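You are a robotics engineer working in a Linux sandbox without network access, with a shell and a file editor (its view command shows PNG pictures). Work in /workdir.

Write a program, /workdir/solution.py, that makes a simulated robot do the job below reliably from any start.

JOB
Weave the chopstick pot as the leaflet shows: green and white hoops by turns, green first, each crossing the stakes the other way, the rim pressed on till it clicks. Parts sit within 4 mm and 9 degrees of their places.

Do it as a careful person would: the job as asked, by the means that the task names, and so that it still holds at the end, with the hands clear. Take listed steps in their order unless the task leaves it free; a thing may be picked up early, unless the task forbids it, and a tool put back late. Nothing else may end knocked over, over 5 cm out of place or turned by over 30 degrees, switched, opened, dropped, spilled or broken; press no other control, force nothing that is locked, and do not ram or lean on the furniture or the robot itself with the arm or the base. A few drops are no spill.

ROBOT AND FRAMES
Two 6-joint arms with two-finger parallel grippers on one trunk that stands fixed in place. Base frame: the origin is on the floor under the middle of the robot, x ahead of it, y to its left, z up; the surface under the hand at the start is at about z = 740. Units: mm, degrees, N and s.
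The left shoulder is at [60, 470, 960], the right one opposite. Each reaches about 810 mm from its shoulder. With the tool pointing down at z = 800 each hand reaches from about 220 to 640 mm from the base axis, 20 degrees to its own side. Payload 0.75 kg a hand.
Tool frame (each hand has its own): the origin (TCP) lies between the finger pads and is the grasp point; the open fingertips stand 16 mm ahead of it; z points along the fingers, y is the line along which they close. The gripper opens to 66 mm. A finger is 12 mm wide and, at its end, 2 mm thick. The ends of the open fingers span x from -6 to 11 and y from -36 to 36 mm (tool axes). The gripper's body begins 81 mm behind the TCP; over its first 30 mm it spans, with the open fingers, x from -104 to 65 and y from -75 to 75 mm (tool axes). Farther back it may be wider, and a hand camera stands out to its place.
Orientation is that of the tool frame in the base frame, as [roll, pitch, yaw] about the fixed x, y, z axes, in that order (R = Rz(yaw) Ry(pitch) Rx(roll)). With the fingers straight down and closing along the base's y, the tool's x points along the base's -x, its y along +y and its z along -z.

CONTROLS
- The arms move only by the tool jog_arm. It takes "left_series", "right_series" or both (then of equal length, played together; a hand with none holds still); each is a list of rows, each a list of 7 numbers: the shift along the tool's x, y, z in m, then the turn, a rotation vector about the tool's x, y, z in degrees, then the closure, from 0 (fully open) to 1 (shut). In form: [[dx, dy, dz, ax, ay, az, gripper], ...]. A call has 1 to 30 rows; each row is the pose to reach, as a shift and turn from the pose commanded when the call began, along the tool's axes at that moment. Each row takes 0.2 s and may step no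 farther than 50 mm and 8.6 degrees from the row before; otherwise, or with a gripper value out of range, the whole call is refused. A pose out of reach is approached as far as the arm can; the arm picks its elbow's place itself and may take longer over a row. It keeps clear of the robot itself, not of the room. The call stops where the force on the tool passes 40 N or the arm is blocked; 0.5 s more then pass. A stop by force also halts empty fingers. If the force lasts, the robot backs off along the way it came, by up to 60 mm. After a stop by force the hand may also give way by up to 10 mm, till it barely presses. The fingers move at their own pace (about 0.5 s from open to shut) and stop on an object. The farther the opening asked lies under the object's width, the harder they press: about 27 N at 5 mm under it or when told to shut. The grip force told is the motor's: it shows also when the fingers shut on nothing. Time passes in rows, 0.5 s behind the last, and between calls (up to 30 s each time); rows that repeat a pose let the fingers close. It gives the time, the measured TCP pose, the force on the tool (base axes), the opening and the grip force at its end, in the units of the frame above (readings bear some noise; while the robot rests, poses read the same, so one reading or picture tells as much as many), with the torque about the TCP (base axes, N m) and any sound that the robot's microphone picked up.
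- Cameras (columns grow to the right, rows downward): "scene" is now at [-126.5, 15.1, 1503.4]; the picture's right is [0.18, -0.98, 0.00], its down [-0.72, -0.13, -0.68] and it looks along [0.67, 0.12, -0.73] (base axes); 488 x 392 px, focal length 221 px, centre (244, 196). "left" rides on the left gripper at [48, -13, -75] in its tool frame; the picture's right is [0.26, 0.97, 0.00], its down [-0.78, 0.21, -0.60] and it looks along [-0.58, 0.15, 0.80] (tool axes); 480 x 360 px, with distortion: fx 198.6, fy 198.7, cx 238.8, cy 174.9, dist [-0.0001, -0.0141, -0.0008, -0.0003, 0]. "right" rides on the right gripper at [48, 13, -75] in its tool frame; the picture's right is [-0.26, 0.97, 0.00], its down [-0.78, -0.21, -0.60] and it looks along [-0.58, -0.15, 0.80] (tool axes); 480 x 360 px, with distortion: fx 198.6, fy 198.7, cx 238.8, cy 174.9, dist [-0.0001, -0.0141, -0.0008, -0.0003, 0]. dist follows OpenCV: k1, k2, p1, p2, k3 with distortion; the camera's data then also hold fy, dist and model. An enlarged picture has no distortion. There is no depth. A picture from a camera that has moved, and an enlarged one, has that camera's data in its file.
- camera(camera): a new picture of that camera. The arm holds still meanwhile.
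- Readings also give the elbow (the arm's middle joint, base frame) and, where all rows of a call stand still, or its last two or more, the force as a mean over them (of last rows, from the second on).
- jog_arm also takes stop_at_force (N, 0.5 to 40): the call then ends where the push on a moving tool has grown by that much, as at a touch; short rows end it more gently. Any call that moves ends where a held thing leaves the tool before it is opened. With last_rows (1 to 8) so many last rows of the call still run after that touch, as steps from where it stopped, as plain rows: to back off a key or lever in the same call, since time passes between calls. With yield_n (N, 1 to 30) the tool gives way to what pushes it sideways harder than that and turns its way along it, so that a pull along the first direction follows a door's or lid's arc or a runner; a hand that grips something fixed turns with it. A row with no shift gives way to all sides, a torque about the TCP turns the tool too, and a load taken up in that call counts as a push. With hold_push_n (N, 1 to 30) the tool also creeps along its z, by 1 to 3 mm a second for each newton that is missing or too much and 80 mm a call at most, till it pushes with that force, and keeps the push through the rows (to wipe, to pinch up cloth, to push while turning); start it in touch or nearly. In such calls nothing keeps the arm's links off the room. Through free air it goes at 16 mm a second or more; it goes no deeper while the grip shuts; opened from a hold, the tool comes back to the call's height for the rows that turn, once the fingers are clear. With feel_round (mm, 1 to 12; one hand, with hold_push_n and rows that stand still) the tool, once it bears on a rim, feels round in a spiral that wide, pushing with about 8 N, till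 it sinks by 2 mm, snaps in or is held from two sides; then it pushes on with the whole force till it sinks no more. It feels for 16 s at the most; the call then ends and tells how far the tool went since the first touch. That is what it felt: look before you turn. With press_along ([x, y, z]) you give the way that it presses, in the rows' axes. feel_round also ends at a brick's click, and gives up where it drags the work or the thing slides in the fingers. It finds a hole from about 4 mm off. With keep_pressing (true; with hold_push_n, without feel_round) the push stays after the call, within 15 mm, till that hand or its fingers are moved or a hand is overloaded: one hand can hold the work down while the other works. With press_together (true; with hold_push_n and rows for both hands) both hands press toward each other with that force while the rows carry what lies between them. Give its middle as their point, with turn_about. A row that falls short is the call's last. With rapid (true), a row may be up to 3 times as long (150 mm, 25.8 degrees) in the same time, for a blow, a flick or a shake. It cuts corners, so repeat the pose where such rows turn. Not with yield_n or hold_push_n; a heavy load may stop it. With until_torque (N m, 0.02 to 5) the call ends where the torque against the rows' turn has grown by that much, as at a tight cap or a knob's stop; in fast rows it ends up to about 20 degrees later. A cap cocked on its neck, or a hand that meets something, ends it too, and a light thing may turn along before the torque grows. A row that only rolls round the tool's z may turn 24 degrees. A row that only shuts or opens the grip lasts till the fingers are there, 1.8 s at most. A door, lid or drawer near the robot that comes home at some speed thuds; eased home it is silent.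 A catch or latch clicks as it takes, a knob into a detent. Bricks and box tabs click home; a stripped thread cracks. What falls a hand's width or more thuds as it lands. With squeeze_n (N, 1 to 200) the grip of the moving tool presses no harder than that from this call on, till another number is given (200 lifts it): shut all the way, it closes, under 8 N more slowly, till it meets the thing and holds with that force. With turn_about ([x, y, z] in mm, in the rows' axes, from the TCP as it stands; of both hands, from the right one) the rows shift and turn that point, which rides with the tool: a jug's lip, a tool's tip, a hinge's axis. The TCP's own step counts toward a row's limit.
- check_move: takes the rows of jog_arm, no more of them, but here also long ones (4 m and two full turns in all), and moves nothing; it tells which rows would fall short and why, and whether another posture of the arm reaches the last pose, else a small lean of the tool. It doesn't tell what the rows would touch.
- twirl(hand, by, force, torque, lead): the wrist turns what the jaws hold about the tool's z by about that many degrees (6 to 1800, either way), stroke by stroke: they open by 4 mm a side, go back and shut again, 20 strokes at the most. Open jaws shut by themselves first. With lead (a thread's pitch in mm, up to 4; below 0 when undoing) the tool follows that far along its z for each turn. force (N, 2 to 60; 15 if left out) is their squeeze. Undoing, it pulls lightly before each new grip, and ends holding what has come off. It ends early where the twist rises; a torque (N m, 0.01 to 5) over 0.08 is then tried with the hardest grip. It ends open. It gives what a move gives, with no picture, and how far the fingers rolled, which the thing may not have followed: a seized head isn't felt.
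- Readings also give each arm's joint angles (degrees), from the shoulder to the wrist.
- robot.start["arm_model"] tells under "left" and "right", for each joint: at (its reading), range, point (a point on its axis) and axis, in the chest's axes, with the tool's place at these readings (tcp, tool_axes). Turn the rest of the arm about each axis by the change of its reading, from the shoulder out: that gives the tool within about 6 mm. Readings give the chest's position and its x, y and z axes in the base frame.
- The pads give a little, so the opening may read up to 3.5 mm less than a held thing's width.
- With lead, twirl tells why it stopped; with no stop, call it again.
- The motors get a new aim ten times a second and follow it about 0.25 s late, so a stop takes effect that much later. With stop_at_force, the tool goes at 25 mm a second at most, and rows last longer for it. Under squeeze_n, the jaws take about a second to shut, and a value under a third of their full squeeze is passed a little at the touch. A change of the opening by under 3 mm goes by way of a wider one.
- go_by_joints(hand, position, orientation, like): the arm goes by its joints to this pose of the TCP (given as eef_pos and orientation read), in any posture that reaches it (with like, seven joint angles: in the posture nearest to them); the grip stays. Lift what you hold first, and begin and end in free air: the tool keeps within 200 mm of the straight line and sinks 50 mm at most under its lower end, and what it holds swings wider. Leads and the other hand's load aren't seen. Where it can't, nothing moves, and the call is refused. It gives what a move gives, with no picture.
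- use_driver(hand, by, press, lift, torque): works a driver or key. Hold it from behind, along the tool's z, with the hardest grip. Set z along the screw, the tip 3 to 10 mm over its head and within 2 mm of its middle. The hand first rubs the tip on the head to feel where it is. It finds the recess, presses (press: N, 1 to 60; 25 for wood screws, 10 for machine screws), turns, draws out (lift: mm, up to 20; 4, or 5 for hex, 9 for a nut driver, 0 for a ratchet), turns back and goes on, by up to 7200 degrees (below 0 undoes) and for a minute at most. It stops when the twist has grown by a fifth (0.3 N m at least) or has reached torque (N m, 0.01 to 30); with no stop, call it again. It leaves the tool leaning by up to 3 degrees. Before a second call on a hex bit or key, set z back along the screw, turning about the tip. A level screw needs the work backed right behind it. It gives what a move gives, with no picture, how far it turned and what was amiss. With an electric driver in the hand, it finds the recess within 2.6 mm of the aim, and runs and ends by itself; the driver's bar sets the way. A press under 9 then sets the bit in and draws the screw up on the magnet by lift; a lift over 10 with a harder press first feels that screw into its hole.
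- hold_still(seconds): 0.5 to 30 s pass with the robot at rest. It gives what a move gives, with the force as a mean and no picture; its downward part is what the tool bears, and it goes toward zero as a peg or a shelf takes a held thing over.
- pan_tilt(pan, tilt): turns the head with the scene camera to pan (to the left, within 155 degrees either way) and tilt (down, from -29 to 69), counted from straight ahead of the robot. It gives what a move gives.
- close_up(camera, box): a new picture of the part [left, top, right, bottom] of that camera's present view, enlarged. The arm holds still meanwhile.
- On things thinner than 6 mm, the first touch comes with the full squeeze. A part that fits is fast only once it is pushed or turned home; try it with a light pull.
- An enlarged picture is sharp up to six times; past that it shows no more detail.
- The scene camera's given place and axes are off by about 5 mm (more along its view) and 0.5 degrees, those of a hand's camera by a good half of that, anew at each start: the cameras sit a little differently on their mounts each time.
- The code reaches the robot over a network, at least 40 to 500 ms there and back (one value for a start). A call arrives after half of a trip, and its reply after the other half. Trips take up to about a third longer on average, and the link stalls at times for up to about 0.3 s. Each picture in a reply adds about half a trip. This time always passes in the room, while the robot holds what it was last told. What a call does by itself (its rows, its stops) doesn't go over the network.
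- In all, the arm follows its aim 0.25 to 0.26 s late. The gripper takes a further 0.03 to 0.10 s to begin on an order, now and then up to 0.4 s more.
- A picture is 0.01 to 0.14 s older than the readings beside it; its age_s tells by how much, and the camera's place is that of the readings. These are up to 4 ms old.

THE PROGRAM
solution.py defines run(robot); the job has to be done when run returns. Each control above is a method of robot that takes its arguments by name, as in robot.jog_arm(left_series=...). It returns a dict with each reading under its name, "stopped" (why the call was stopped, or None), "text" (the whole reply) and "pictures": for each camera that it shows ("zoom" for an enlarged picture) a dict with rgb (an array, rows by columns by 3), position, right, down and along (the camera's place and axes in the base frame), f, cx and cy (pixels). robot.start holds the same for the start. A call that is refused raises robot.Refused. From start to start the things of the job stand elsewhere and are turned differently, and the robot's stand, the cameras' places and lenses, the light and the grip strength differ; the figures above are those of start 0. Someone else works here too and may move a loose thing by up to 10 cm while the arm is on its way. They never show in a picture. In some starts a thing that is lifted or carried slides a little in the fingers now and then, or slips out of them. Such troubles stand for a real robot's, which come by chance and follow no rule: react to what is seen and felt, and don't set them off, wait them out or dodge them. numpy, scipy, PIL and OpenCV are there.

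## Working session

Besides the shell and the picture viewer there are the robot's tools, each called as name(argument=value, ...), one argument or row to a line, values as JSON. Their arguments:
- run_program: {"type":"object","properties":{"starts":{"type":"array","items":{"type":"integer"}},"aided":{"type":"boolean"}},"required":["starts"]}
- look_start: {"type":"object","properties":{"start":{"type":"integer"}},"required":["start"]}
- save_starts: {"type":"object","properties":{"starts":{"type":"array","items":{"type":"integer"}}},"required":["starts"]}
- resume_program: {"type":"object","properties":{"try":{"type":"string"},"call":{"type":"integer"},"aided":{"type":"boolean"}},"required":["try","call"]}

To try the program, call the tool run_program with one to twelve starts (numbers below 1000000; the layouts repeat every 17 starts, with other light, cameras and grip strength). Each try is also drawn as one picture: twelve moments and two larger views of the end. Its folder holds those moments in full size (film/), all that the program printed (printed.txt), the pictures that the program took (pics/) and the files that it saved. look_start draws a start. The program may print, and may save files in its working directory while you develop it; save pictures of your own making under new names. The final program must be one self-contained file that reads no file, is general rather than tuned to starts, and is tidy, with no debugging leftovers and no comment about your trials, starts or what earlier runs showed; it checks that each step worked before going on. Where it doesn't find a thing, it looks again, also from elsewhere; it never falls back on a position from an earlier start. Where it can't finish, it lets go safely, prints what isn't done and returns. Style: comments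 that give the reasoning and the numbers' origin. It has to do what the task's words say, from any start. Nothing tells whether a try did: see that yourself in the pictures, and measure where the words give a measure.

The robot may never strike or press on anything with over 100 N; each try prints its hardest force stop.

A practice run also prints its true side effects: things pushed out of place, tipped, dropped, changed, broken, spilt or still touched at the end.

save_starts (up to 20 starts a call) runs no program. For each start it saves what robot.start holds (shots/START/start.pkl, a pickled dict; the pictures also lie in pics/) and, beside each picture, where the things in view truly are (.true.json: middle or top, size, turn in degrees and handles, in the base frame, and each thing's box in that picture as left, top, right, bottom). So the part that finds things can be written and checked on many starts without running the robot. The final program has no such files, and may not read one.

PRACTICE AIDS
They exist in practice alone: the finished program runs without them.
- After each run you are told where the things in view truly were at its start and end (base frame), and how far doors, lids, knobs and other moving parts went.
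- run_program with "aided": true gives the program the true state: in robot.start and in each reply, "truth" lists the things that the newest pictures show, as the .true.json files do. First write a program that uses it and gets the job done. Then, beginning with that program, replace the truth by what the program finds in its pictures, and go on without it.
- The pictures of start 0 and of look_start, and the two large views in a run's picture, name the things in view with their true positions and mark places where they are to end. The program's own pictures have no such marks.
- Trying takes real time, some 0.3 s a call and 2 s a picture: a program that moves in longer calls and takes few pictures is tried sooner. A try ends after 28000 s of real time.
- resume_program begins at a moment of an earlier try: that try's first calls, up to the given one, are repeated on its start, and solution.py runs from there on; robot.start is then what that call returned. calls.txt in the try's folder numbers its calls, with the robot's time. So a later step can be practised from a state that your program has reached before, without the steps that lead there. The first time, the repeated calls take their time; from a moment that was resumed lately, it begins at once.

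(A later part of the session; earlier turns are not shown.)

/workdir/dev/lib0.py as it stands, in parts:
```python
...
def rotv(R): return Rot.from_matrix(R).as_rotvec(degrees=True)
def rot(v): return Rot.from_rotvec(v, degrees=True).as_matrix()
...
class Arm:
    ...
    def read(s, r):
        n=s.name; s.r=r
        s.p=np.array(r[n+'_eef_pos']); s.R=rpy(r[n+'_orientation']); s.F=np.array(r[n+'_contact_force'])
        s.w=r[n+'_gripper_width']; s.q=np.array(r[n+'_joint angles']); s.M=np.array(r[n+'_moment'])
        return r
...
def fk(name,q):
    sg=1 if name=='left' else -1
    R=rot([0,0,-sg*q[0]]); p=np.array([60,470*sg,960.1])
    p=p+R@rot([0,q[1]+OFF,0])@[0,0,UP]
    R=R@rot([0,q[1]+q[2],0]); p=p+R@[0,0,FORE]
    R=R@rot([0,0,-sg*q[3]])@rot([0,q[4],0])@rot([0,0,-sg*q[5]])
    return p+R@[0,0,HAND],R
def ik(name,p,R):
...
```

View /tmp/m.png

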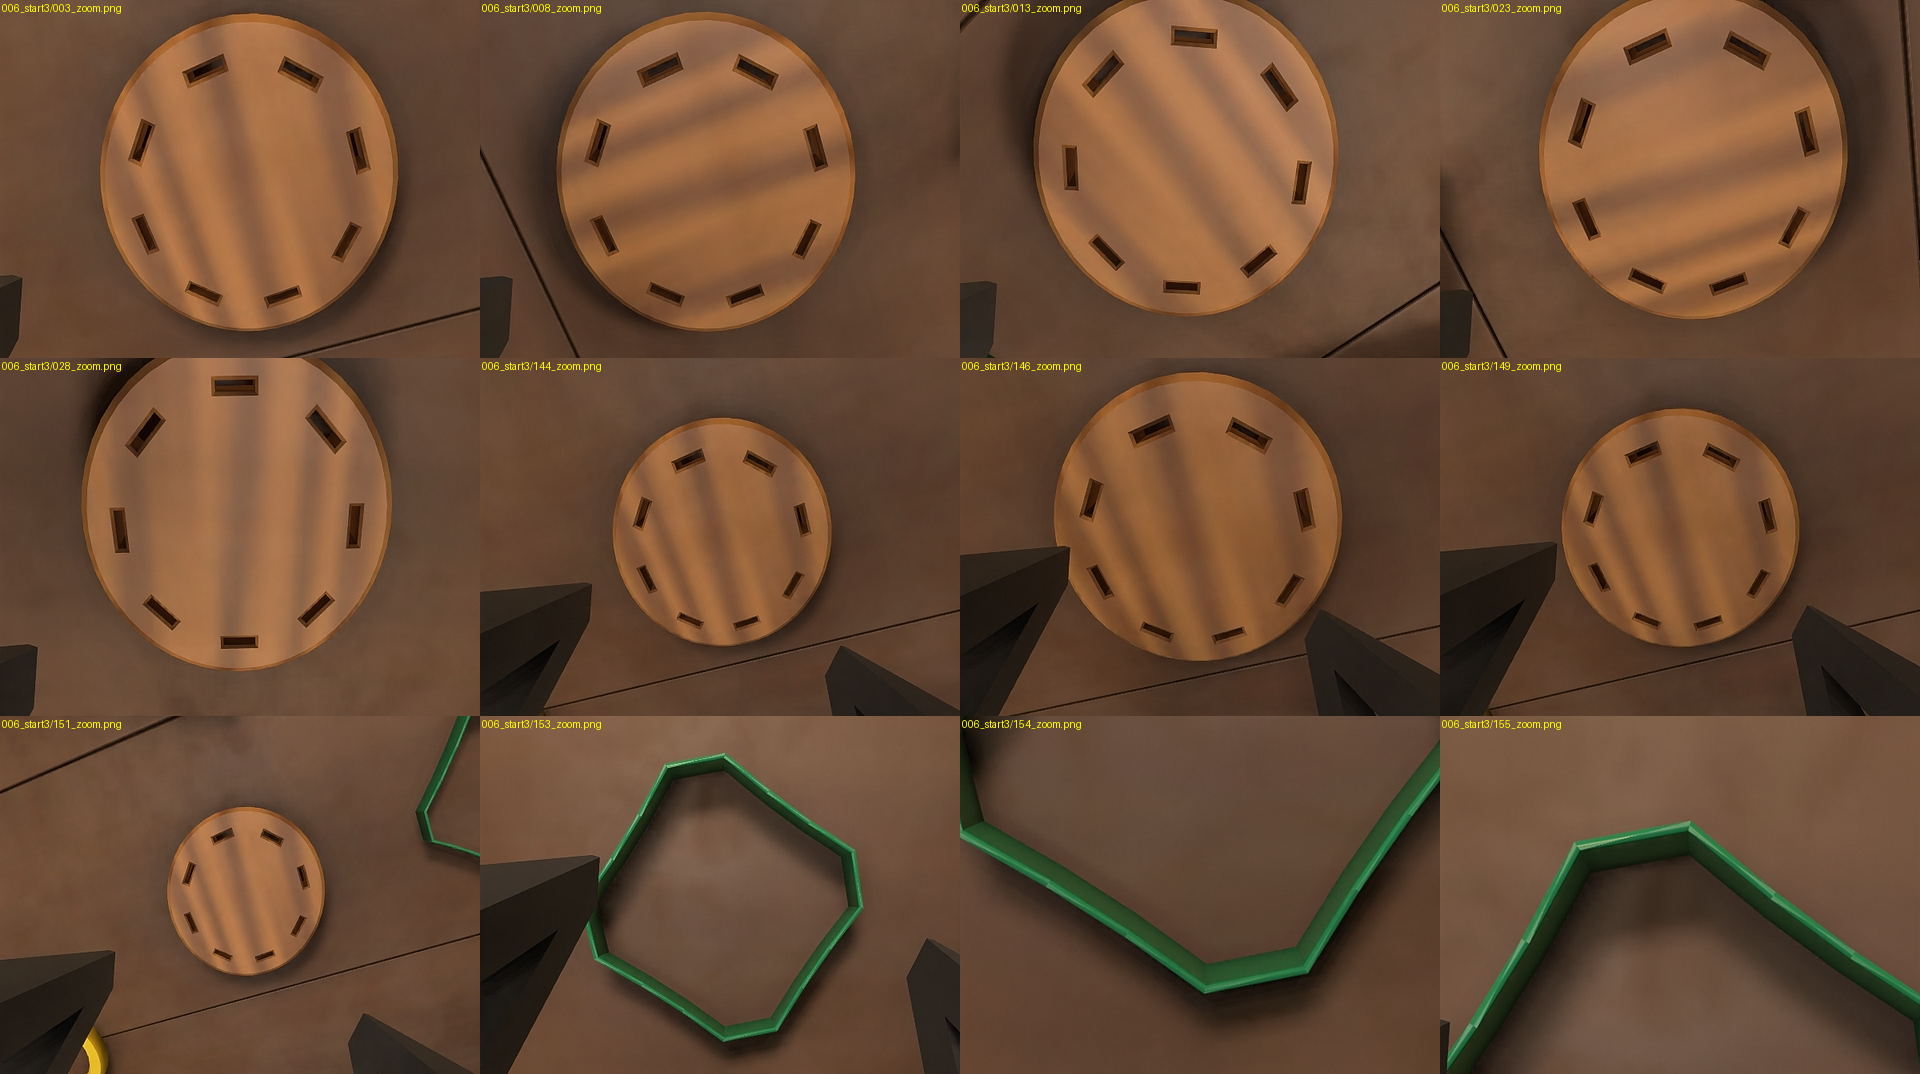

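```bash
cd /workdir; cat > dev/vis0.py <<'EOF'
from scipy import ndimage as ndi
def pose(R=np.eye(3),p=(0,0,0)):
    T=np.eye(4); T[:3,:3]=R; T[:3,3]=p; return T
def inv(T): return pose(T[:3,:3].T,-T[:3,:3].T@T[:3,3])
def app(T,P): return np.asarray(P,float)@T[:3,:3].T+T[:3,3]
def bump(T,x): return T@pose(rot(x[3:6]),x[:3])
class View:
    def __init__(s,pic):
        s.rgb=pic['rgb']; s.f,s.cx,s.cy=pic['f'],pic['cx'],pic['cy']
        U,_,V=np.linalg.svd(np.c_[pic['right'],pic['down'],pic['along']])
        s.T=pose(U@V,pic['position']); s.C=s.T[:3,3]
        s.img=cv2.GaussianBlur(np.sqrt(s.rgb.astype(np.float32)/255),(0,0),0.8)
    def px(s,P):
        c=(np.asarray(P,float)-s.C)@s.T[:3,:3]
        return np.stack([s.cx-.5+s.f*c[...,0]/c[...,2],s.cy-.5+s.f*c[...,1]/c[...,2]],-1)
    def ray(s,uv):
        uv=np.asarray(uv,float)
        return np.stack([(uv[...,0]-s.cx+.5)/s.f,(uv[...,1]-s.cy+.5)/s.f,np.ones(uv.shape[:-1])],-1)@s.T[:3,:3].T
    def hit(s,uv,T):
        d=s.ray(uv); n=T[:3,2]
        return s.C+d*(((T[:3,3]-s.C)@n)/(d@n))[...,None]
    def at(s,uv,img=None):
        img=s.img if img is None else img
        uv=np.asarray(uv,np.float32); sh=uv.shape[:-1]
        m=uv.reshape(-1,sh[-1],2) if len(sh)>1 else uv[None]
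        return cv2.remap(img,m,None,cv2.INTER_LINEAR,borderMode=cv2.BORDER_REPLICATE).reshape(*sh,-1)
    def inside(s,uv,m=2):
        h,w=s.rgb.shape[:2]; return (uv[...,0]>m)&(uv[...,0]<w-1-m)&(uv[...,1]>m)&(uv[...,1]<h-1-m)
    def flat(s,T,half,res=1.,img=None):
        g=np.arange(-half,half+res/2,res); X,Y=np.meshgrid(g,g)
        uv=s.px(app(T,np.stack([X,Y,0*X],-1)))
        return s.at(uv,img),s.inside(uv)
def seg(a,b,n,trim=.15):
    a,b=np.array(a,float),np.array(b,float); t=np.linspace(trim,1-trim,n)[:,None] if n>1 else np.array([[.5]])
    return np.c_[a+(b-a)*t,np.tile((b-a)/np.linalg.norm(b-a),(n,1))]
def circle(r,z,n):
    a=np.linspace(0,2*np.pi,n,endpoint=False); c,s=np.cos(a),np.sin(a)
    return np.c_[r*c,r*s,z+0*a,-s,c,0*a]
def turned(E,deg):
    R=rot([0,0,deg]); return np.c_[E[:,:3]@R.T,E[:,3:6]@R.T,E[:,6:]]
def moved(T,E): return np.c_[app(T,E[:,:3]),E[:,3:6]@T[:3,:3].T,E[:,6:]]
def search(v,E,reach,floor=.006):
    uv=v.px(E[:,:3]); t=v.px(E[:,:3]+E[:,3:6]*.1)-uv; t/=np.linalg.norm(t,axis=1)[:,None]+1e-9
    n=np.c_[-t[:,1],t[:,0]]; k=np.arange(-reach-1,reach+1.01,.5)
    prof=sum(v.at(uv[:,None]+n[:,None]*k[:,None]+t[:,None]*a) for a in (-1.5,0,1.5))/3
    g=np.linalg.norm(prof[:,2:]-prof[:,:-2],axis=2); k=k[1:-1]
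    peak=(g[:,1:-1]>=g[:,2:])&(g[:,1:-1]>g[:,:-2])&(g[:,1:-1]>floor)
    sc=peak*np.minimum(g[:,1:-1],.03)*np.exp(-.5*(k[1:-1]/(.6*reach))**2)
    j=sc.argmax(1)+1; i=np.arange(len(j)); a,b,c=g[i,j-1],g[i,j],g[i,j+1]
    off=k[j]+.25*(a-c)/np.minimum(a-2*b+c,-1e-9)
    ok=(sc.max(1)>0)&v.inside(uv)
    return uv+n*np.where(ok,off,0)[:,None],n,ok*np.minimum(b/.03,1)
def fit(views,model,x,reaches,prior=None,x0=None):
    x=np.array(x,float); x0=x.copy() if x0 is None else x0
    P=np.zeros(len(x)) if prior is None else 1/np.array(prior,float)**2
    for reach in reaches:
        found=[search(v,E,reach) for v,E in zip(views,model(x))]
        def res(x): return np.concatenate([((v.px(E[:,:3])-q)*n).sum(1) for v,E,(q,n,w) in zip(views,model(x),found)])
        w0=np.concatenate([f[2] for f in found]); r=res(x)
        J=np.stack([(res(x+d)-r)/.01 for d in np.eye(len(x))*.01],1); dx=np.zeros(len(x))
        for _ in range(4):
            w=w0/(1+((r+J@dx)/(.25*reach))**2)
            H=J.T@(J*w[:,None])+np.diag(P+1e-6)
            dx=-np.linalg.solve(H,J.T@(w*r)+P*(x-x0))
        x=x+dx; r=r+J@dx
    return x,dict(share=np.mean((w0>0)&(abs(r)<1)),rms=np.sqrt((w*r*r).sum()/w.sum()),sd=np.sqrt(np.diag(np.linalg.inv(H))),r=r,w=w)
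def foot_edges(R=38,a=6.7,b=2.4,c=1,d=1,ro=50,ch=2,ri=48):
    E=[]
    for aa,bb,z in ((a,b,0),(a-c,b-c,-d)):
        for s in (1,-1): E+=[seg([R+s*bb,-aa,z],[R+s*bb,aa,z],7),seg([R-bb,s*aa,z],[R+bb,s*aa,z],2,.3)]
    E=np.vstack(E)
    return np.vstack([turned(E,45*k) for k in range(8)]+[circle(ro,-ch,96),circle(ri,0,96)])
def find_foot(v,T,half=80):
    im,ok=v.flat(T,half,.5); g=np.log(im.mean(2)+.02)
    dark=np.clip(cv2.morphologyEx(g,cv2.MORPH_BLACKHAT,np.ones((15,15))),0,.2)*ok
    best=(-1,)
    for sc in (.92,.96,1,1.04,1.08):
        for yaw in range(0,45,3):
            k=np.zeros((201,201),np.float32)
            for i in range(8):
                q=np.array([[38+u,w,0] for u,w in((-2,-6),(2,-6),(2,6),(-2,6))])@rot([0,0,yaw+45*i]).T*sc*2+100
                cv2.fillConvexPoly(k,np.int32(q[:,:2]*16),1,shift=4)
            k-=cv2.GaussianBlur(k,(0,0),6); k/=abs(k).sum()
            m=cv2.filter2D(dark.astype(np.float32),-1,k,borderType=cv2.BORDER_CONSTANT); j=np.unravel_index(m.argmax(),m.shape)
            if m[j]>best[0]: best=(m[j],sc,yaw,j)
    m,sc,yaw,j=best
    X=T@pose(rot([0,0,yaw]),[j[1]*.5-half,j[0]*.5-half,0]); X[:3,3]=v.C+(X[:3,3]-v.C)/sc
    return X,m
def draw(v,E,k=2,col=(0,255,255),im=None):
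    if im is None: im=cv2.resize(v.rgb,None,fx=k,fy=k,interpolation=cv2.INTER_CUBIC)
    for u in v.px(E[:,:3]): 
        if np.isfinite(u).all() and abs(u).max()<5000: cv2.circle(im,tuple(np.int32(((u+.5)*k-.5)*16)),12,col,-1,cv2.LINE_AA,4)
    return im
def save(im,f='/tmp/m.png'): cv2.imwrite(f,im[...,::-1])
EOF
cat > /tmp/t.py <<'EOF'
exec(open('/workdir/dev/lib0.py').read());exec(open('/workdir/dev/vis0.py').read())
log=pickle.load(open('runs/006_start3/log.pkl','rb'))
E=foot_edges(); V=[];X=[]
for l in log:
    if l['tag']=='hoop': continue
    v=View(l['pic']); T,m=find_foot(v,pose(p=[465,210,766]),70)
    x,q=fit([v],lambda x:[moved(bump(T,x),E)],np.zeros(6),[8,6,4,3,2,2,1.5,1.5])
    T=bump(T,x); V.append(v); X.append(T)
    print(l['tag'],'%.3f %.2f %.2f'%(m,q['share'],q['rms']),T[:3,3],rotv(T[:3,:3]),q['sd'])
pickle.dump(X,open('/tmp/X.pkl','wb'))
sel=[0,2,4,8,10,-4,-3,-2]
def model(x): 
    E=foot_edges(x[0],x[1],x[2],x[3],x[4],50,x[5],x[6]); return [moved(bump(X[k],x[7+6*i:13+6*i]),E) for i,k in enumerate(sel)]
x,q=fit([V[k] for k in sel],model,np.r_[38,6.7,2.4,1,1,2,48,np.zeros(6*len(sel))],[2,2,1.5,1.5,1.5,1.5])
print(x[:7],q['sd'][:7],q['rms'],q['share'])
save(draw(V[0],model(x)[0],3))
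EOF
time python3 /tmp/t.py
```

```text
yaw0 0.078 0.96 0.17 [471.33 209.8  762.96] [ 1.31 -1.58  2.97] [0.03 0.03 0.14 0.22 0.22 0.08]
yaw45 0.077 0.96 0.18 [471.1  210.68 762.79] [ 1.11 -1.46  2.99] [0.03 0.04 0.14 0.23 0.23 0.08]
yaw90 0.077 0.95 0.18 [469.94 211.29 762.77] [ 0.84 -1.42  2.99] [0.04 0.03 0.13 0.23 0.23 0.08]
yaw135 0.076 0.93 0.17 [468.75 211.24 762.64] [ 0.69 -1.61  2.99] [0.03 0.03 0.14 0.23 0.22 0.08]
yaw160 0.076 0.91 0.18 [468.39 210.84 763.  ] [ 0.67 -1.72  2.97] [0.03 0.03 0.13 0.22 0.22 0.07]
yaw90 0.077 0.95 0.18 [470.06 211.71 762.61] [ 0.84 -1.44  2.99] [0.04 0.03 0.13 0.23 0.23 0.08]
yaw0 0.077 0.96 0.18 [470.97 209.63 763.03] [ 1.29 -1.56  2.97] [0.03 0.03 0.13 0.23 0.22 0.08]
yaw-45 0.074 0.94 0.18 [470.48 208.64 762.97] [ 1.29 -1.81  2.96] [0.03 0.03 0.13 0.22 0.21 0.08]
yaw-90 0.073 0.91 0.17 [469.28 208.24 762.88] [ 1.13 -2.03  2.99] [0.03 0.03 0.13 0.2  0.21 0.07]
yaw-135 0.074 0.90 0.16 [467.99 209.29 763.02] [ 0.9  -2.05  3.  ] [0.03 0.03 0.13 0.21 0.2  0.07]
yaw-160 0.075 0.90 0.17 [467.85 209.91 762.98] [ 0.73 -1.95  2.98] [0.03 0.03 0.13 0.21 0.21 0.07]
yaw-90 0.073 0.91 0.17 [469.   208.58 762.92] [ 1.11 -2.01  2.98] [0.03 0.03 0.13 0.2  0.21 0.07]
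yaw0 0.077 0.96 0.18 [470.95 209.55 762.96] [ 1.31 -1.56  3.  ] [0.03 0.03 0.13 0.23 0.22 0.08]
ax0 4 0.076 0.96 0.18 [470.85 209.46 762.81] [ 1.27 -1.58  2.92] [0.03 0.03 0.13 0.21 0.21 0.08]
ax0 4 0.076 0.96 0.18 [470.58 209.42 763.13] [ 1.28 -1.59  2.89] [0.03 0.03 0.13 0.2  0.2  0.08]
ax0 -4 0.076 0.97 0.18 [470.48 209.34 762.71] [ 1.25 -1.58  2.9 ] [0.03 0.03 0.13 0.2  0.2  0.08]
ax0 -4 0.077 0.96 0.17 [471.04 209.68 762.96] [ 1.29 -1.57  2.94] [0.03 0.03 0.13 0.22 0.22 0.08]
ax0 -4 0.076 0.96 0.18 [471.18 209.51 762.77] [ 1.29 -1.59  2.97] [0.03 0.03 0.13 0.23 0.23 0.08]
ax0 -4 0.076 0.95 0.19 [471.23 209.64 762.66] [ 1.31 -1.62  3.01] [0.03 0.04 0.13 0.25 0.24 0.08]
ax0 4 0.076 0.94 0.19 [471.08 209.6  762.6 ] [ 1.29 -1.61  2.98] [0.03 0.04 0.13 0.23 0.23 0.08]
ax0 4 0.077 0.96 0.18 [470.83 209.38 762.95] [ 1.26 -1.58  2.94] [0.03 0.03 0.13 0.22 0.22 0.08]
ax1 4 0.076 0.96 0.18 [470.58 209.38 762.87] [ 1.31 -1.57  2.94] [0.03 0.03 0.13 0.21 0.21 0.08]
ax1 4 0.077 0.96 0.18 [470.74 209.19 762.87] [ 1.3  -1.61  2.94] [0.03 0.03 0.13 0.21 0.21 0.08]
ax1 -4 0.078 0.96 0.18 [470.98 209.4  763.13] [ 1.28 -1.66  2.92] [0.03 0.03 0.13 0.21 0.21 0.08]
ax1 -4 0.076 0.95 0.18 [470.53 209.14 762.69] [ 1.28 -1.6   2.94] [0.03 0.03 0.13 0.21 0.21 0.08]
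ax1 -4 0.076 0.96 0.18 [470.65 209.39 762.84] [ 1.28 -1.56  2.92] [0.03 0.03 0.13 0.21 0.21 0.08]
ax1 -4 0.074 0.96 0.18 [470.72 209.52 762.47] [ 1.25 -1.59  2.92] [0.03 0.03 0.12 0.21 0.21 0.07]
ax1 4 0.074 0.97 0.18 [470.42 209.47 762.4 ] [ 1.26 -1.59  2.92] [0.03 0.03 0.12 0.21 0.21 0.08]
ax1 4 0.076 0.96 0.18 [470.81 209.31 762.67] [ 1.28 -1.61  2.93] [0.03 0.03 0.13 0.21 0.21 0.08]
ax2 4 0.076 0.96 0.18 [470.78 209.57 762.79] [ 1.31 -1.59  2.94] [0.03 0.03 0.13 0.22 0.22 0.08]
ax2 4 0.076 0.96 0.17 [471.02 209.61 762.78] [ 1.3  -1.54  2.93] [0.03 0.03 0.13 0.23 0.22 0.08]
ax2 -4 0.077 0.95 0.18 [471.28 209.61 762.77] [ 1.33 -1.59  2.96] [0.03 0.03 0.13 0.23 0.23 0.08]
ax2 -4 0.076 0.96 0.18 [470.96 209.27 762.86] [ 1.28 -1.57  2.94] [0.03 0.03 0.13 0.22 0.22 0.08]
ax2 -4 0.076 0.96 0.18 [470.7  209.58 762.85] [ 1.29 -1.56  2.92] [0.03 0.03 0.12 0.21 0.21 0.08]
ax2 -4 0.075 0.96 0.18 [470.55 209.18 762.83] [ 1.28 -1.55  2.92] [0.03 0.03 0.12 0.21 0.2  0.07]
ax2 4 0.076 0.97 0.18 [470.86 209.31 762.75] [ 1.31 -1.6   2.91] [0.03 0.03 0.12 0.2  0.2  0.07]
ax2 4 0.076 0.97 0.18 [470.92 209.39 762.83] [ 1.28 -1.57  2.93] [0.03 0.03 0.13 0.21 0.21 0.08]
rot0 4 0.074 0.95 0.18 [470.75 209.51 762.36] [ 1.31 -1.56  2.97] [0.03 0.03 0.13 0.22 0.22 0.08]
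rot0 4 0.072 0.96 0.18 [470.49 210.02 761.86] [ 1.32 -1.55  3.03] [0.03 0.03 0.13 0.22 0.22 0.08]
rot0 -4 0.072 0.95 0.18 [470.61 209.9  762.01] [ 1.3  -1.58  2.97] [0.03 0.03 0.13 0.22 0.22 0.08]
rot0 -4 0.076 0.96 0.17 [470.74 209.48 762.77] [ 1.28 -1.58  2.95] [0.03 0.03 0.13 0.22 0.21 0.07]
rot0 -4 0.077 0.96 0.18 [470.96 209.05 763.11] [ 1.26 -1.59  2.9 ] [0.03 0.03 0.13 0.21 0.21 0.08]
rot0 -4 0.079 0.96 0.18 [471.42 208.78 763.65] [ 1.25 -1.62  2.88] [0.03 0.03 0.13 0.21 0.2  0.08]
rot0 4 0.078 0.96 0.18 [471.43 208.94 763.37] [ 1.25 -1.65  2.9 ] [0.03 0.03 0.13 0.21 0.21 0.08]
rot0 4 0.076 0.97 0.18 [470.96 209.49 762.74] [ 1.28 -1.61  2.93] [0.03 0.03 0.13 0.22 0.22 0.08]
rot1 4 0.077 0.97 0.18 [470.38 209.11 763.11] [ 1.25 -1.59  2.88] [0.03 0.03 0.12 0.19 0.19 0.07]
rot1 4 0.077 0.95 0.18 [470.48 208.66 763.37] [ 1.24 -1.62  2.83] [0.03 0.03 0.12 0.17 0.17 0.07]
rot1 -4 0.078 0.95 0.18 [471.02 209.18 763.31] [ 1.23 -1.59  2.92] [0.03 0.03 0.13 0.2  0.2  0.08]
rot1 -4 0.077 0.96 0.18 [471.21 209.54 762.85] [ 1.29 -1.56  2.95] [0.03 0.03 0.14 0.22 0.22 0.08]
rot1 -4 0.076 0.95 0.18 [471.15 209.85 762.52] [ 1.33 -1.6   3.01] [0.03 0.04 0.14 0.25 0.25 0.08]
rot1 -4 0.074 0.95 0.19 [471.   210.07 762.2 ] [ 1.35 -1.59  3.05] [0.03 0.04 0.14 0.28 0.27 0.08]
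rot1 4 0.074 0.96 0.19 [470.4  209.53 762.43] [ 1.29 -1.64  2.96] [0.03 0.04 0.12 0.24 0.24 0.08]
rot1 4 0.076 0.96 0.18 [470.8  209.28 762.85] [ 1.26 -1.56  2.92] [0.03 0.03 0.12 0.21 0.21 0.08]
rot2 4 0.075 0.96 0.18 [470.56 209.38 762.76] [ 1.29 -1.56  2.92] [0.03 0.03 0.12 0.21 0.21 0.07]
rot2 4 0.074 0.96 0.18 [470.63 209.66 762.62] [ 1.27 -1.55  2.92] [0.03 0.03 0.12 0.21 0.21 0.08]
rot2 -4 0.074 0.96 0.18 [470.61 209.47 762.49] [ 1.31 -1.57  2.89] [0.03 0.03 0.12 0.21 0.21 0.07]
rot2 -4 0.076 0.96 0.18 [470.64 209.48 762.85] [ 1.28 -1.58  2.92] [0.03 0.03 0.12 0.21 0.21 0.07]
rot2 -4 0.075 0.97 0.18 [470.63 209.27 762.75] [ 1.28 -1.63  2.9 ] [0.03 0.03 0.12 0.21 0.21 0.07]
rot2 -4 0.074 0.95 0.18 [470.41 209.03 762.52] [ 1.29 -1.64  2.9 ] [0.03 0.03 0.12 0.21 0.21 0.07]
rot2 4 0.076 0.97 0.18 [470.8  209.39 762.79] [ 1.3  -1.64  2.92] [0.03 0.03 0.12 0.21 0.21 0.08]
rot2 4 0.075 0.95 0.17 [470.49 209.55 762.69] [ 1.27 -1.59  2.93] [0.03 0.03 0.12 0.21 0.21 0.07]
z100 0.072 0.88 0.20 [469.48 208.35 762.71] [ 1.22 -1.49  2.77] [0.04 0.05 0.15 0.27 0.28 0.11]
z50 0.071 0.91 0.22 [467.84 207.14 762.56] [ 1.1  -1.6   2.53] [0.03 0.04 0.09 0.17 0.17 0.08]
z100 0.068 0.89 0.22 [468.61 207.72 762.65] [ 1.17 -1.53  2.61] [0.04 0.04 0.13 0.22 0.23 0.1 ]
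z200 0.078 0.71 0.34 [472.11 210.86 762.69] [ 1.55 -1.72  3.27] [0.07 0.09 0.34 0.63 0.66 0.19]
[38.05  6.76  2.37  0.97  1.23  2.1  47.99] [0.02 0.02 0.01 0.02 0.07 0.1  0.03] 0.16818597133930344 0.9192708333333334
real	1m42.256s
user	1m21.636s
sys	0m1.343s
```

View /tmp/m.png

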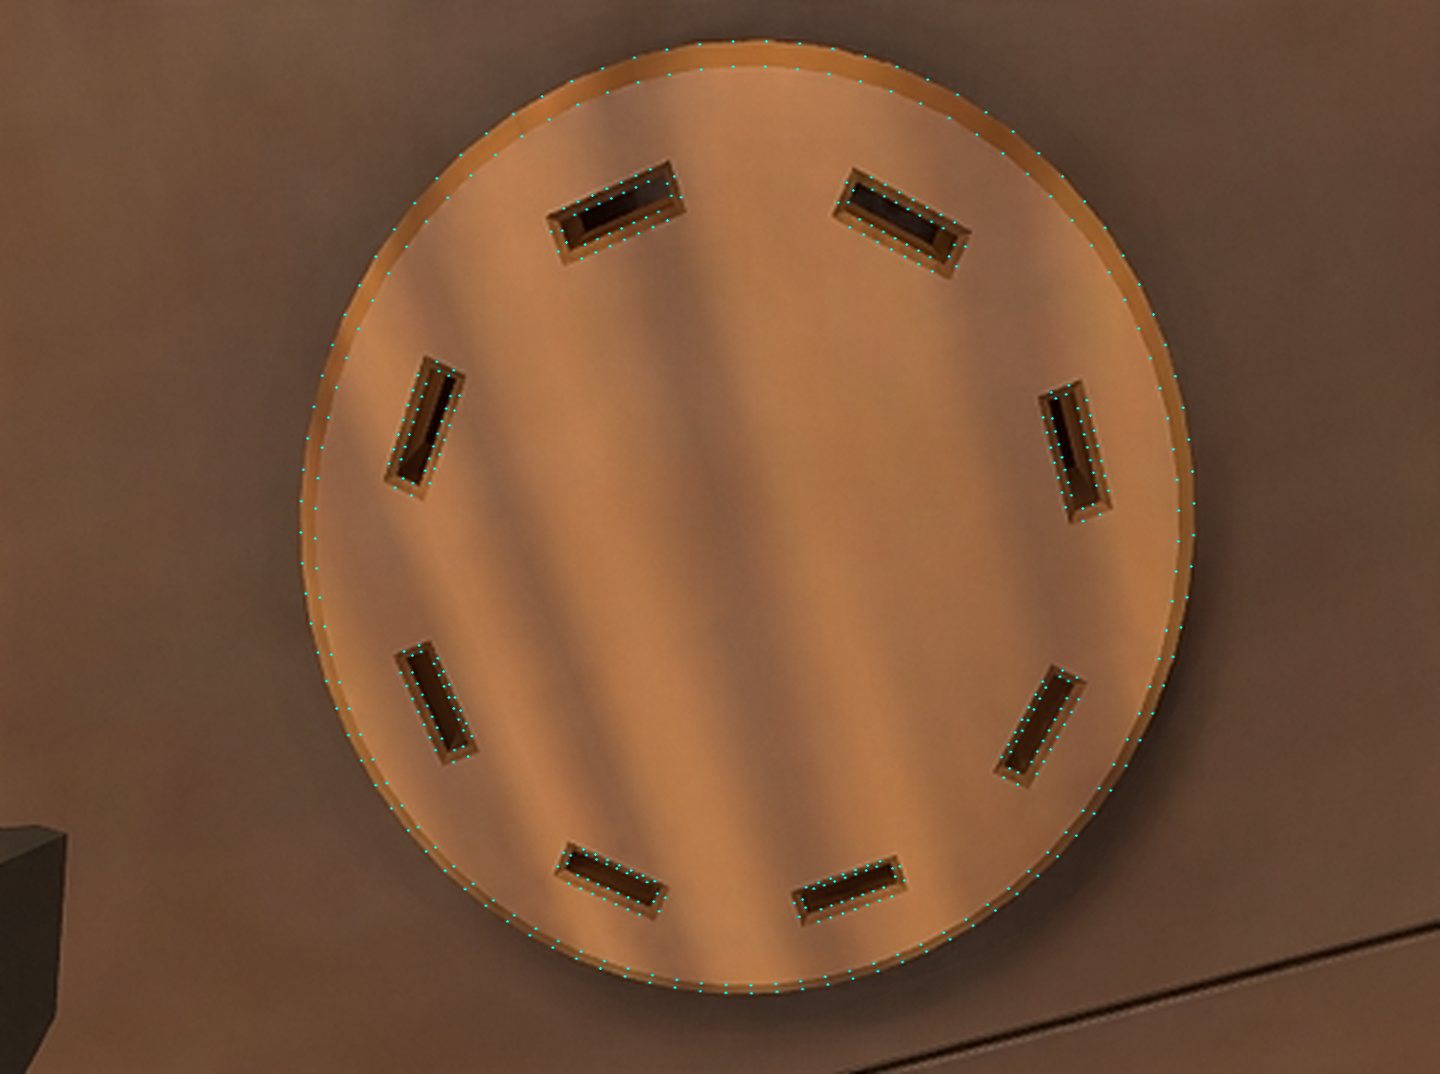

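```bash
cd /workdir; cat > /tmp/t.py <<'EOF'
exec(open('/workdir/dev/lib0.py').read());exec(open('/workdir/dev/vis0.py').read())
from scipy.optimize import least_squares
log=pickle.load(open('runs/006_start3/log.pkl','rb'))
X=pickle.load(open('/tmp/X.pkl','rb'))
log=log[:len(X)]
Ms=[inv(pose(l['R'],l['p']))@View(l['pic']).T for l in log]
M=pose(Rot.from_matrix([m[:3,:3] for m in Ms]).mean().as_matrix(),np.mean([m[:3,3] for m in Ms],0))
print(M, np.std([m[:3,3] for m in Ms],0), np.std([rotv(m[:3,:3]@M[:3,:3].T) for m in Ms],0))
Q=[];Z=[]
for l,T in zip(log,X):
    C=View(l['pic']).T; tool=C@inv(M); Q.append(ik('left',tool[:3,3],tool[:3,:3])); Z.append(inv(C)@T)
def res(x):
    out=[]
    for q,z in zip(Q,Z):
        p,R=fk('left',q+x[:6]); F=bump(pose(R,p)@M,x[6:12])@z
        out.append(np.r_[(F[:3,3]-[x[12],x[13],766])/.2,rotv(rot([0,0,-x[14]])@F[:3,:3])/.04])
    return np.r_[np.ravel(out),x[:6]/2,x[6:9]/2,x[9:12]/.3,(x[12]-465)/.3,(x[13]-210)/.3,(x[14]-4)/.3]
s=least_squares(res,np.r_[np.zeros(12),465,210,4]); print(s.x); r=s.fun[:6*len(Q)].reshape(-1,6)*[.2,.2,.2,.04,.04,.04]; print(r.std(0)); print(r[:13],r[-4:])
for l in log:
    print('%-9s'%l['tag'],l['p']-l['cp'],ik('left',l['p'],l['R'])-ik('left',l['cp'],l['cR']),l['q'][[0,1,3,4,5,6]])
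EOF
time python3 /tmp/t.py
```

```text
[[  0.25  -0.78  -0.58  47.97]
 [  0.97   0.21   0.15 -13.28]
 [  0.    -0.6    0.8  -73.94]
 [  0.     0.     0.     1.  ]] [0.39 0.43 0.29] [0.09 0.06 0.09]
[ -1.01   0.15  -0.38   1.86   1.08  -0.04   0.83  -0.61  -3.3   -0.22  -0.18  -0.15 464.63 210.17   4.44]
[0.13 0.12 0.13 0.04 0.03 0.02]
[[ 0.14  0.22  0.03  0.03  0.03 -0.  ]
 [ 0.13 -0.1  -0.08 -0.01 -0.03  0.01]
 [-0.06 -0.22 -0.07 -0.03  0.01  0.01]
 [-0.06 -0.13 -0.18 -0.   -0.    0.  ]
 [ 0.09 -0.06  0.17  0.    0.02 -0.02]
 [ 0.13  0.19 -0.2  -0.03 -0.01  0.02]
 [-0.1   0.01  0.2  -0.    0.03 -0.  ]
 [ 0.12 -0.01  0.12 -0.01  0.03 -0.02]
 [ 0.12 -0.22  0.01  0.   -0.01  0.01]
 [-0.2   0.12  0.15  0.02 -0.02  0.01]
 [-0.12  0.09  0.11 -0.03 -0.   -0.01]
 [-0.13  0.12  0.06 -0.01  0.02  0.  ]
 [-0.1  -0.05  0.14  0.01  0.03  0.04]] [[-0.05  0.08 -0.2  -0.01  0.07  0.02]
 [-0.07  0.25 -0.41 -0.06 -0.1  -0.02]
 [-0.09  0.01 -0.13 -0.03  0.   -0.04]
 [-0.02  0.27  0.03  0.22 -0.1   0.12]]
yaw0      [-3.8 -1.7  2.8] [ 0.33 -0.67  0.56  0.21  0.01  0.48] [33.  27.2 78.4  0.2 74.3  0.5]
yaw45     [-0.9 -1.9  2. ] [ 0.16 -0.2  -0.06  0.22  0.05 -0.6 ] [32.8 27.6 77.9  0.3 74.2 44.4]
yaw90     [-0.9 -1.7  1.9] [ 0.14 -0.21 -0.03  0.21  0.04 -0.31] [32.8 27.6 77.9  0.3 74.3 89.6]
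yaw135    [ 0.  -0.9  2.2] [-0.03 -0.12 -0.23  0.29  0.22 -0.41] [ 32.7  27.7  77.8   0.3  74.3 134.6]
yaw160    [ 0.1 -1.   2. ] [-0.01 -0.07 -0.28  0.27  0.23 -0.39] [ 32.7  27.7  77.8   0.3  74.3 159.6]
yaw90     [-0.7 -0.6  0.7] [ 0.02 -0.16  0.13  0.21 -0.07  0.27] [32.7 27.7 78.   0.3 74.2 90.2]
yaw0      [-0.8 -0.6  0.8] [-0.01 -0.11  0.03  0.31  0.08  0.2 ] [32.7 27.8 77.9  0.3 74.4  0.2]
yaw-45    [-0.6 -0.3  0.8] [ 0.01 -0.11  0.03  0.15  0.08  0.47] [ 32.7  27.8  77.9   0.1  74.4 -44.6]
yaw-90    [-0.3 -0.9  0.7] [-0.01 -0.06 -0.03  0.31 -0.    0.2 ] [ 32.7  27.8  77.9   0.2  74.2 -89.8]
yaw-135   [-0.3 -0.6  0.4] [-0.01 -0.06  0.02  0.22 -0.03  0.43] [  32.7   27.8   77.9    0.2   74.2 -134.6]
yaw-160   [-0.5 -0.9 -0.1] [-0.01  0.01  0.    0.33 -0.02  0.3 ] [  32.7   27.8   78.     0.3   74.1 -159.7]
yaw-90    [-0.4 -0.5 -0.1] [-0.05 -0.01  0.03  0.31 -0.02 -0.33] [ 32.7  27.8  78.    0.2  74.2 -90.3]
yaw0      [-0.3 -0.6 -0.1] [-0.    0.02 -0.01  0.21 -0.01 -0.36] [32.7 27.9 77.9  0.2 74.3 -0.4]
ax0 4     [ 0.17 -0.86 -4.3 ] [-0.01  0.77 -0.42  0.21  0.25 -0.16] [32.7 27.9 78.8  0.2 74.  -0.2]
ax0 4     [ -0.47  -0.62 -11.1 ] [ 0.01  1.59 -0.41  0.21  0.22 -0.15] [32.7 27.8 80.2  0.2 73.4 -0.2]
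ax0 -4    [-2.23  0.44 -8.6 ] [ 0.02  0.77  0.44  0.21 -0.21 -0.14] [32.7 27.8 79.8  0.2 73.5 -0.2]
ax0 -4    [-1.5  0.3 -2.4] [-0.02 -0.07  0.6   0.21 -0.43 -0.18] [32.7 27.8 78.5  0.2 73.8 -0.2]
ax0 -4    [-1.07  0.06  2.3 ] [-0.02 -0.58  0.52  0.21 -0.34 -0.18] [32.7 28.  77.2  0.2 74.4 -0.2]
ax0 -4    [-0.63 -0.18  1.9 ] [ 0.02 -0.4   0.3   0.1  -0.2  -0.21] [32.7 29.  75.7  0.2 75.1 -0.2]
ax0 4     [ 0.33 -0.84 -1.7 ] [ 0.02  0.38 -0.3   0.1   0.12 -0.11] [32.7 29.  76.3  0.2 75.  -0.2]
ax0 4     [ 0.5 -0.9 -6.7] [ 0.02  1.18 -0.63  0.1   0.36 -0.11] [32.7 29.  77.3  0.1 74.6 -0.2]
ax1 4     [ 1.06  1.47 -7.9 ] [-0.26  1.15 -0.36  0.11  0.2  -0.39] [32.9 29.  77.6  0.1 74.5  0.1]
ax1 4     [ 0.32  1.43 -8.3 ] [-0.21  1.12 -0.23  0.12  0.2  -0.24] [33.4 29.  77.7  0.1 74.4  0.6]
ax1 -4    [-1.94 -1.53 -8.7 ] [ 0.23  1.1  -0.1   0.12  0.1   0.2 ] [33.4 28.9 77.9  0.1 74.3  0.6]
ax1 -4    [-1.9 -1.6 -8.6] [ 0.24  1.1  -0.13  0.11  0.13  0.21] [32.9 28.9 77.9  0.1 74.3  0.1]
ax1 -4    [-2.16 -1.67 -8.3 ] [0.27 0.98 0.02 0.1  0.   0.24] [32.5 28.9 78.   0.1 74.3 -0.3]
ax1 -4    [-2.12 -1.13 -8.5 ] [ 0.21  0.94  0.13  0.09 -0.06  0.19] [32.  28.8 78.   0.1 74.3 -0.9]
ax1 4     [-0.26  1.73 -8.2 ] [-0.2   0.93  0.08  0.09 -0.01 -0.22] [32.  28.8 78.   0.1 74.2 -0.8]
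ax1 4     [ 0.1  1.6 -7.9] [-0.21  0.98 -0.07  0.1   0.09 -0.33] [32.5 28.8 78.   0.1 74.3 -0.4]
ax2 4     [ -1.4   2.1 -13.9] [-0.16  1.34  0.53  0.1  -0.37 -0.29] [32.5 28.7 77.6  0.1 75.2 -0.3]
ax2 4     [ -1.8   2.1 -17.3] [-0.13  1.62  0.74  0.1  -0.56 -0.26] [32.6 28.7 76.9  0.1 76.3 -0.3]
ax2 -4    [ 0.2  0.8 -9.4] [-0.13  1.28 -0.27  0.1   0.19 -0.26] [32.6 28.7 76.9  0.1 75.7 -0.3]
ax2 -4    [-0.2  0.6 -6.4] [-0.09  0.82 -0.09  0.1   0.07 -0.22] [32.6 28.6 77.9  0.1 74.3 -0.2]
ax2 -4    [ 0.3 -0.1 -1.1] [-0.05  0.26 -0.22  0.1   0.16 -0.18] [32.7 28.6 78.5  0.1 73.2 -0.2]
ax2 -4    [ 1.1 -0.9  4.1] [-0.06 -0.19 -0.51  0.21  0.4  -0.13] [32.7 28.6 79.   0.2 72.1 -0.2]
ax2 4     [-0.3 -0.4 -4.3] [-0.02  0.39  0.21  0.21 -0.4  -0.09] [32.7 28.6 79.1  0.2 72.5 -0.2]
ax2 4     [-2.   0.8 -8.8] [-0.03  0.78  0.46  0.21 -0.23 -0.09] [32.7 28.6 78.4  0.2 74.  -0.2]
rot0 4    [-1.5 -0.4 -5.6] [ 0.18  0.72 -0.1  -0.13  0.26  0.14] [31.2 28.6 78.   4.  74.6 -2.7]
rot0 4    [-0.9 -1.5 -3.8] [ 0.3   0.42  0.04 -0.22 -0.19  0.13] [29.7 28.5 78.   8.1 74.4 -5.4]
rot0 -4   [-0.7  0.5 -5.1] [-0.25  0.63  0.    0.59  0.13 -0.5 ] [30.8 28.6 77.9  4.8 74.5 -3.3]
rot0 -4   [-0.4  0.3 -5.6] [-0.25  0.7  -0.05  0.62  0.06 -0.32] [32.4 28.6 77.9  0.6 74.3 -0.4]
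rot0 -4   [-0.2  0.2 -5.2] [-0.22  0.64 -0.06  0.54 -0.01 -0.17] [34.1 28.6 77.8 -3.6 74.4  2.5]
rot0 -4   [ 0.4 -0.4 -3.8] [-0.24  0.45 -0.05  0.63 -0.25 -0.08] [35.8 28.6 77.8 -7.7 74.4  5.4]
rot0 4    [-1.5 -1.3 -5.2] [ 0.18  0.61  0.01  0.13 -0.01  0.24] [34.5 28.6 77.9 -4.  74.4  2.9]
rot0 4    [-1.1 -0.6 -5.5] [ 0.09  0.67 -0.03  0.1   0.06 -0.04] [32.8 28.5 77.9  0.1 74.3 -0.1]
rot1 4    [ -1.5  -0.6 -11.8] [ 0.03  1.78 -0.63  0.32  0.75 -0.08] [32.7 27.  81.7  0.3 69.2 -0.1]
rot1 4    [ -1.1  -0.6 -12.1] [ 0.05  1.72 -0.47  0.22  0.45 -0.05] [32.7 24.5 86.2  0.2 63.1 -0.1]
rot1 -4   [-1.6 -0.2  2.2] [-0.   -0.75  0.81  0.32 -0.66 -0.13] [32.7 24.4 83.3  0.3 67.8 -0.2]
rot1 -4   [-1.3 -0.2  2. ] [-0.02 -0.64  0.68  0.31 -0.53 -0.21] [32.7 27.2 78.6  0.3 73.8 -0.2]
rot1 -4   [-1.  -0.4  2.1] [ 0.02 -0.67  0.7   0.2  -0.63 -0.11] [32.7 30.  74.   0.2 79.5 -0.2]
rot1 -4   [-1.2 -0.2  2. ] [-0.02 -0.83  0.98  0.27 -0.85 -0.24] [32.7 32.8 69.4  0.2 85.1 -0.2]
rot1 4    [ -1.3  -0.1 -13.9] [ 0.01  1.92 -0.44  0.19  0.42 -0.12] [32.7 32.6 72.7  0.2 80.6 -0.2]
rot1 4    [ -1.1  -0.3 -12.8] [-0.02  1.76 -0.39  0.31  0.33 -0.2 ] [32.7 29.6 77.6  0.3 74.6 -0.2]
rot2 4    [ -1.3  -0.3 -12.9] [-0.01  1.65 -0.19  0.31  0.12 -0.4 ] [32.7 29.5 77.7  0.3 74.4  3.6]
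rot2 4    [ -1.3  -0.2 -12.5] [-0.03  1.61 -0.2   0.32  0.16 -0.52] [32.7 29.5 77.7  0.3 74.4  7.4]
rot2 -4   [ -1.3  -0.3 -12.1] [-0.02  1.6  -0.27  0.33  0.25  0.19] [32.7 29.4 77.7  0.3 74.4  4.1]
rot2 -4   [ -1.2  -0.3 -11.7] [-0.02  1.54 -0.24  0.32  0.2   0.09] [32.7 29.4 77.7  0.3 74.4  0.1]
rot2 -4   [ -1.2  -0.3 -11.6] [-0.02  1.55 -0.28  0.31  0.25  0.1 ] [32.7 29.3 77.8  0.3 74.4 -4. ]
rot2 -4   [ -1.1  -0.3 -11.2] [-0.03  1.49 -0.27  0.32  0.23  0.09] [32.7 29.3 77.7  0.3 74.4 -8. ]
rot2 4    [ -1.1  -0.1 -11.1] [-0.04  1.45 -0.21  0.3   0.19 -0.52] [32.7 29.3 77.8  0.3 74.4 -4.5]
rot2 4    [ -1.1   0.  -10.8] [-0.05  1.4  -0.19  0.3   0.19 -0.43] [32.7 29.2 77.8  0.3 74.4 -0.5]
z100      [ 0.4 -0.8  6.8] [-0.07 -0.77 -0.07  0.33  0.24 -0.4 ] [32.6 30.4 82.3  0.3 66.7 -0.4]
z50       [ 2.2 -1.8  6.9] [-0.09 -0.55 -0.5   0.35  0.45 -0.36] [32.6 35.1 84.6  0.3 59.7 -0.4]
z100      [ -4.4   2.2 -17.5] [-0.06  1.71  0.68  0.32 -0.59 -0.39] [32.6 32.9 83.1  0.4 65.9 -0.4]
z200      [ -1.7   0.  -17.7] [-0.05  1.6   0.83  0.4  -0.63 -0.31] [32.6 27.3 72.5  0.4 82.  -0.4]
real	0m5.235s
user	0m3.981s
sys	0m0.671s
```

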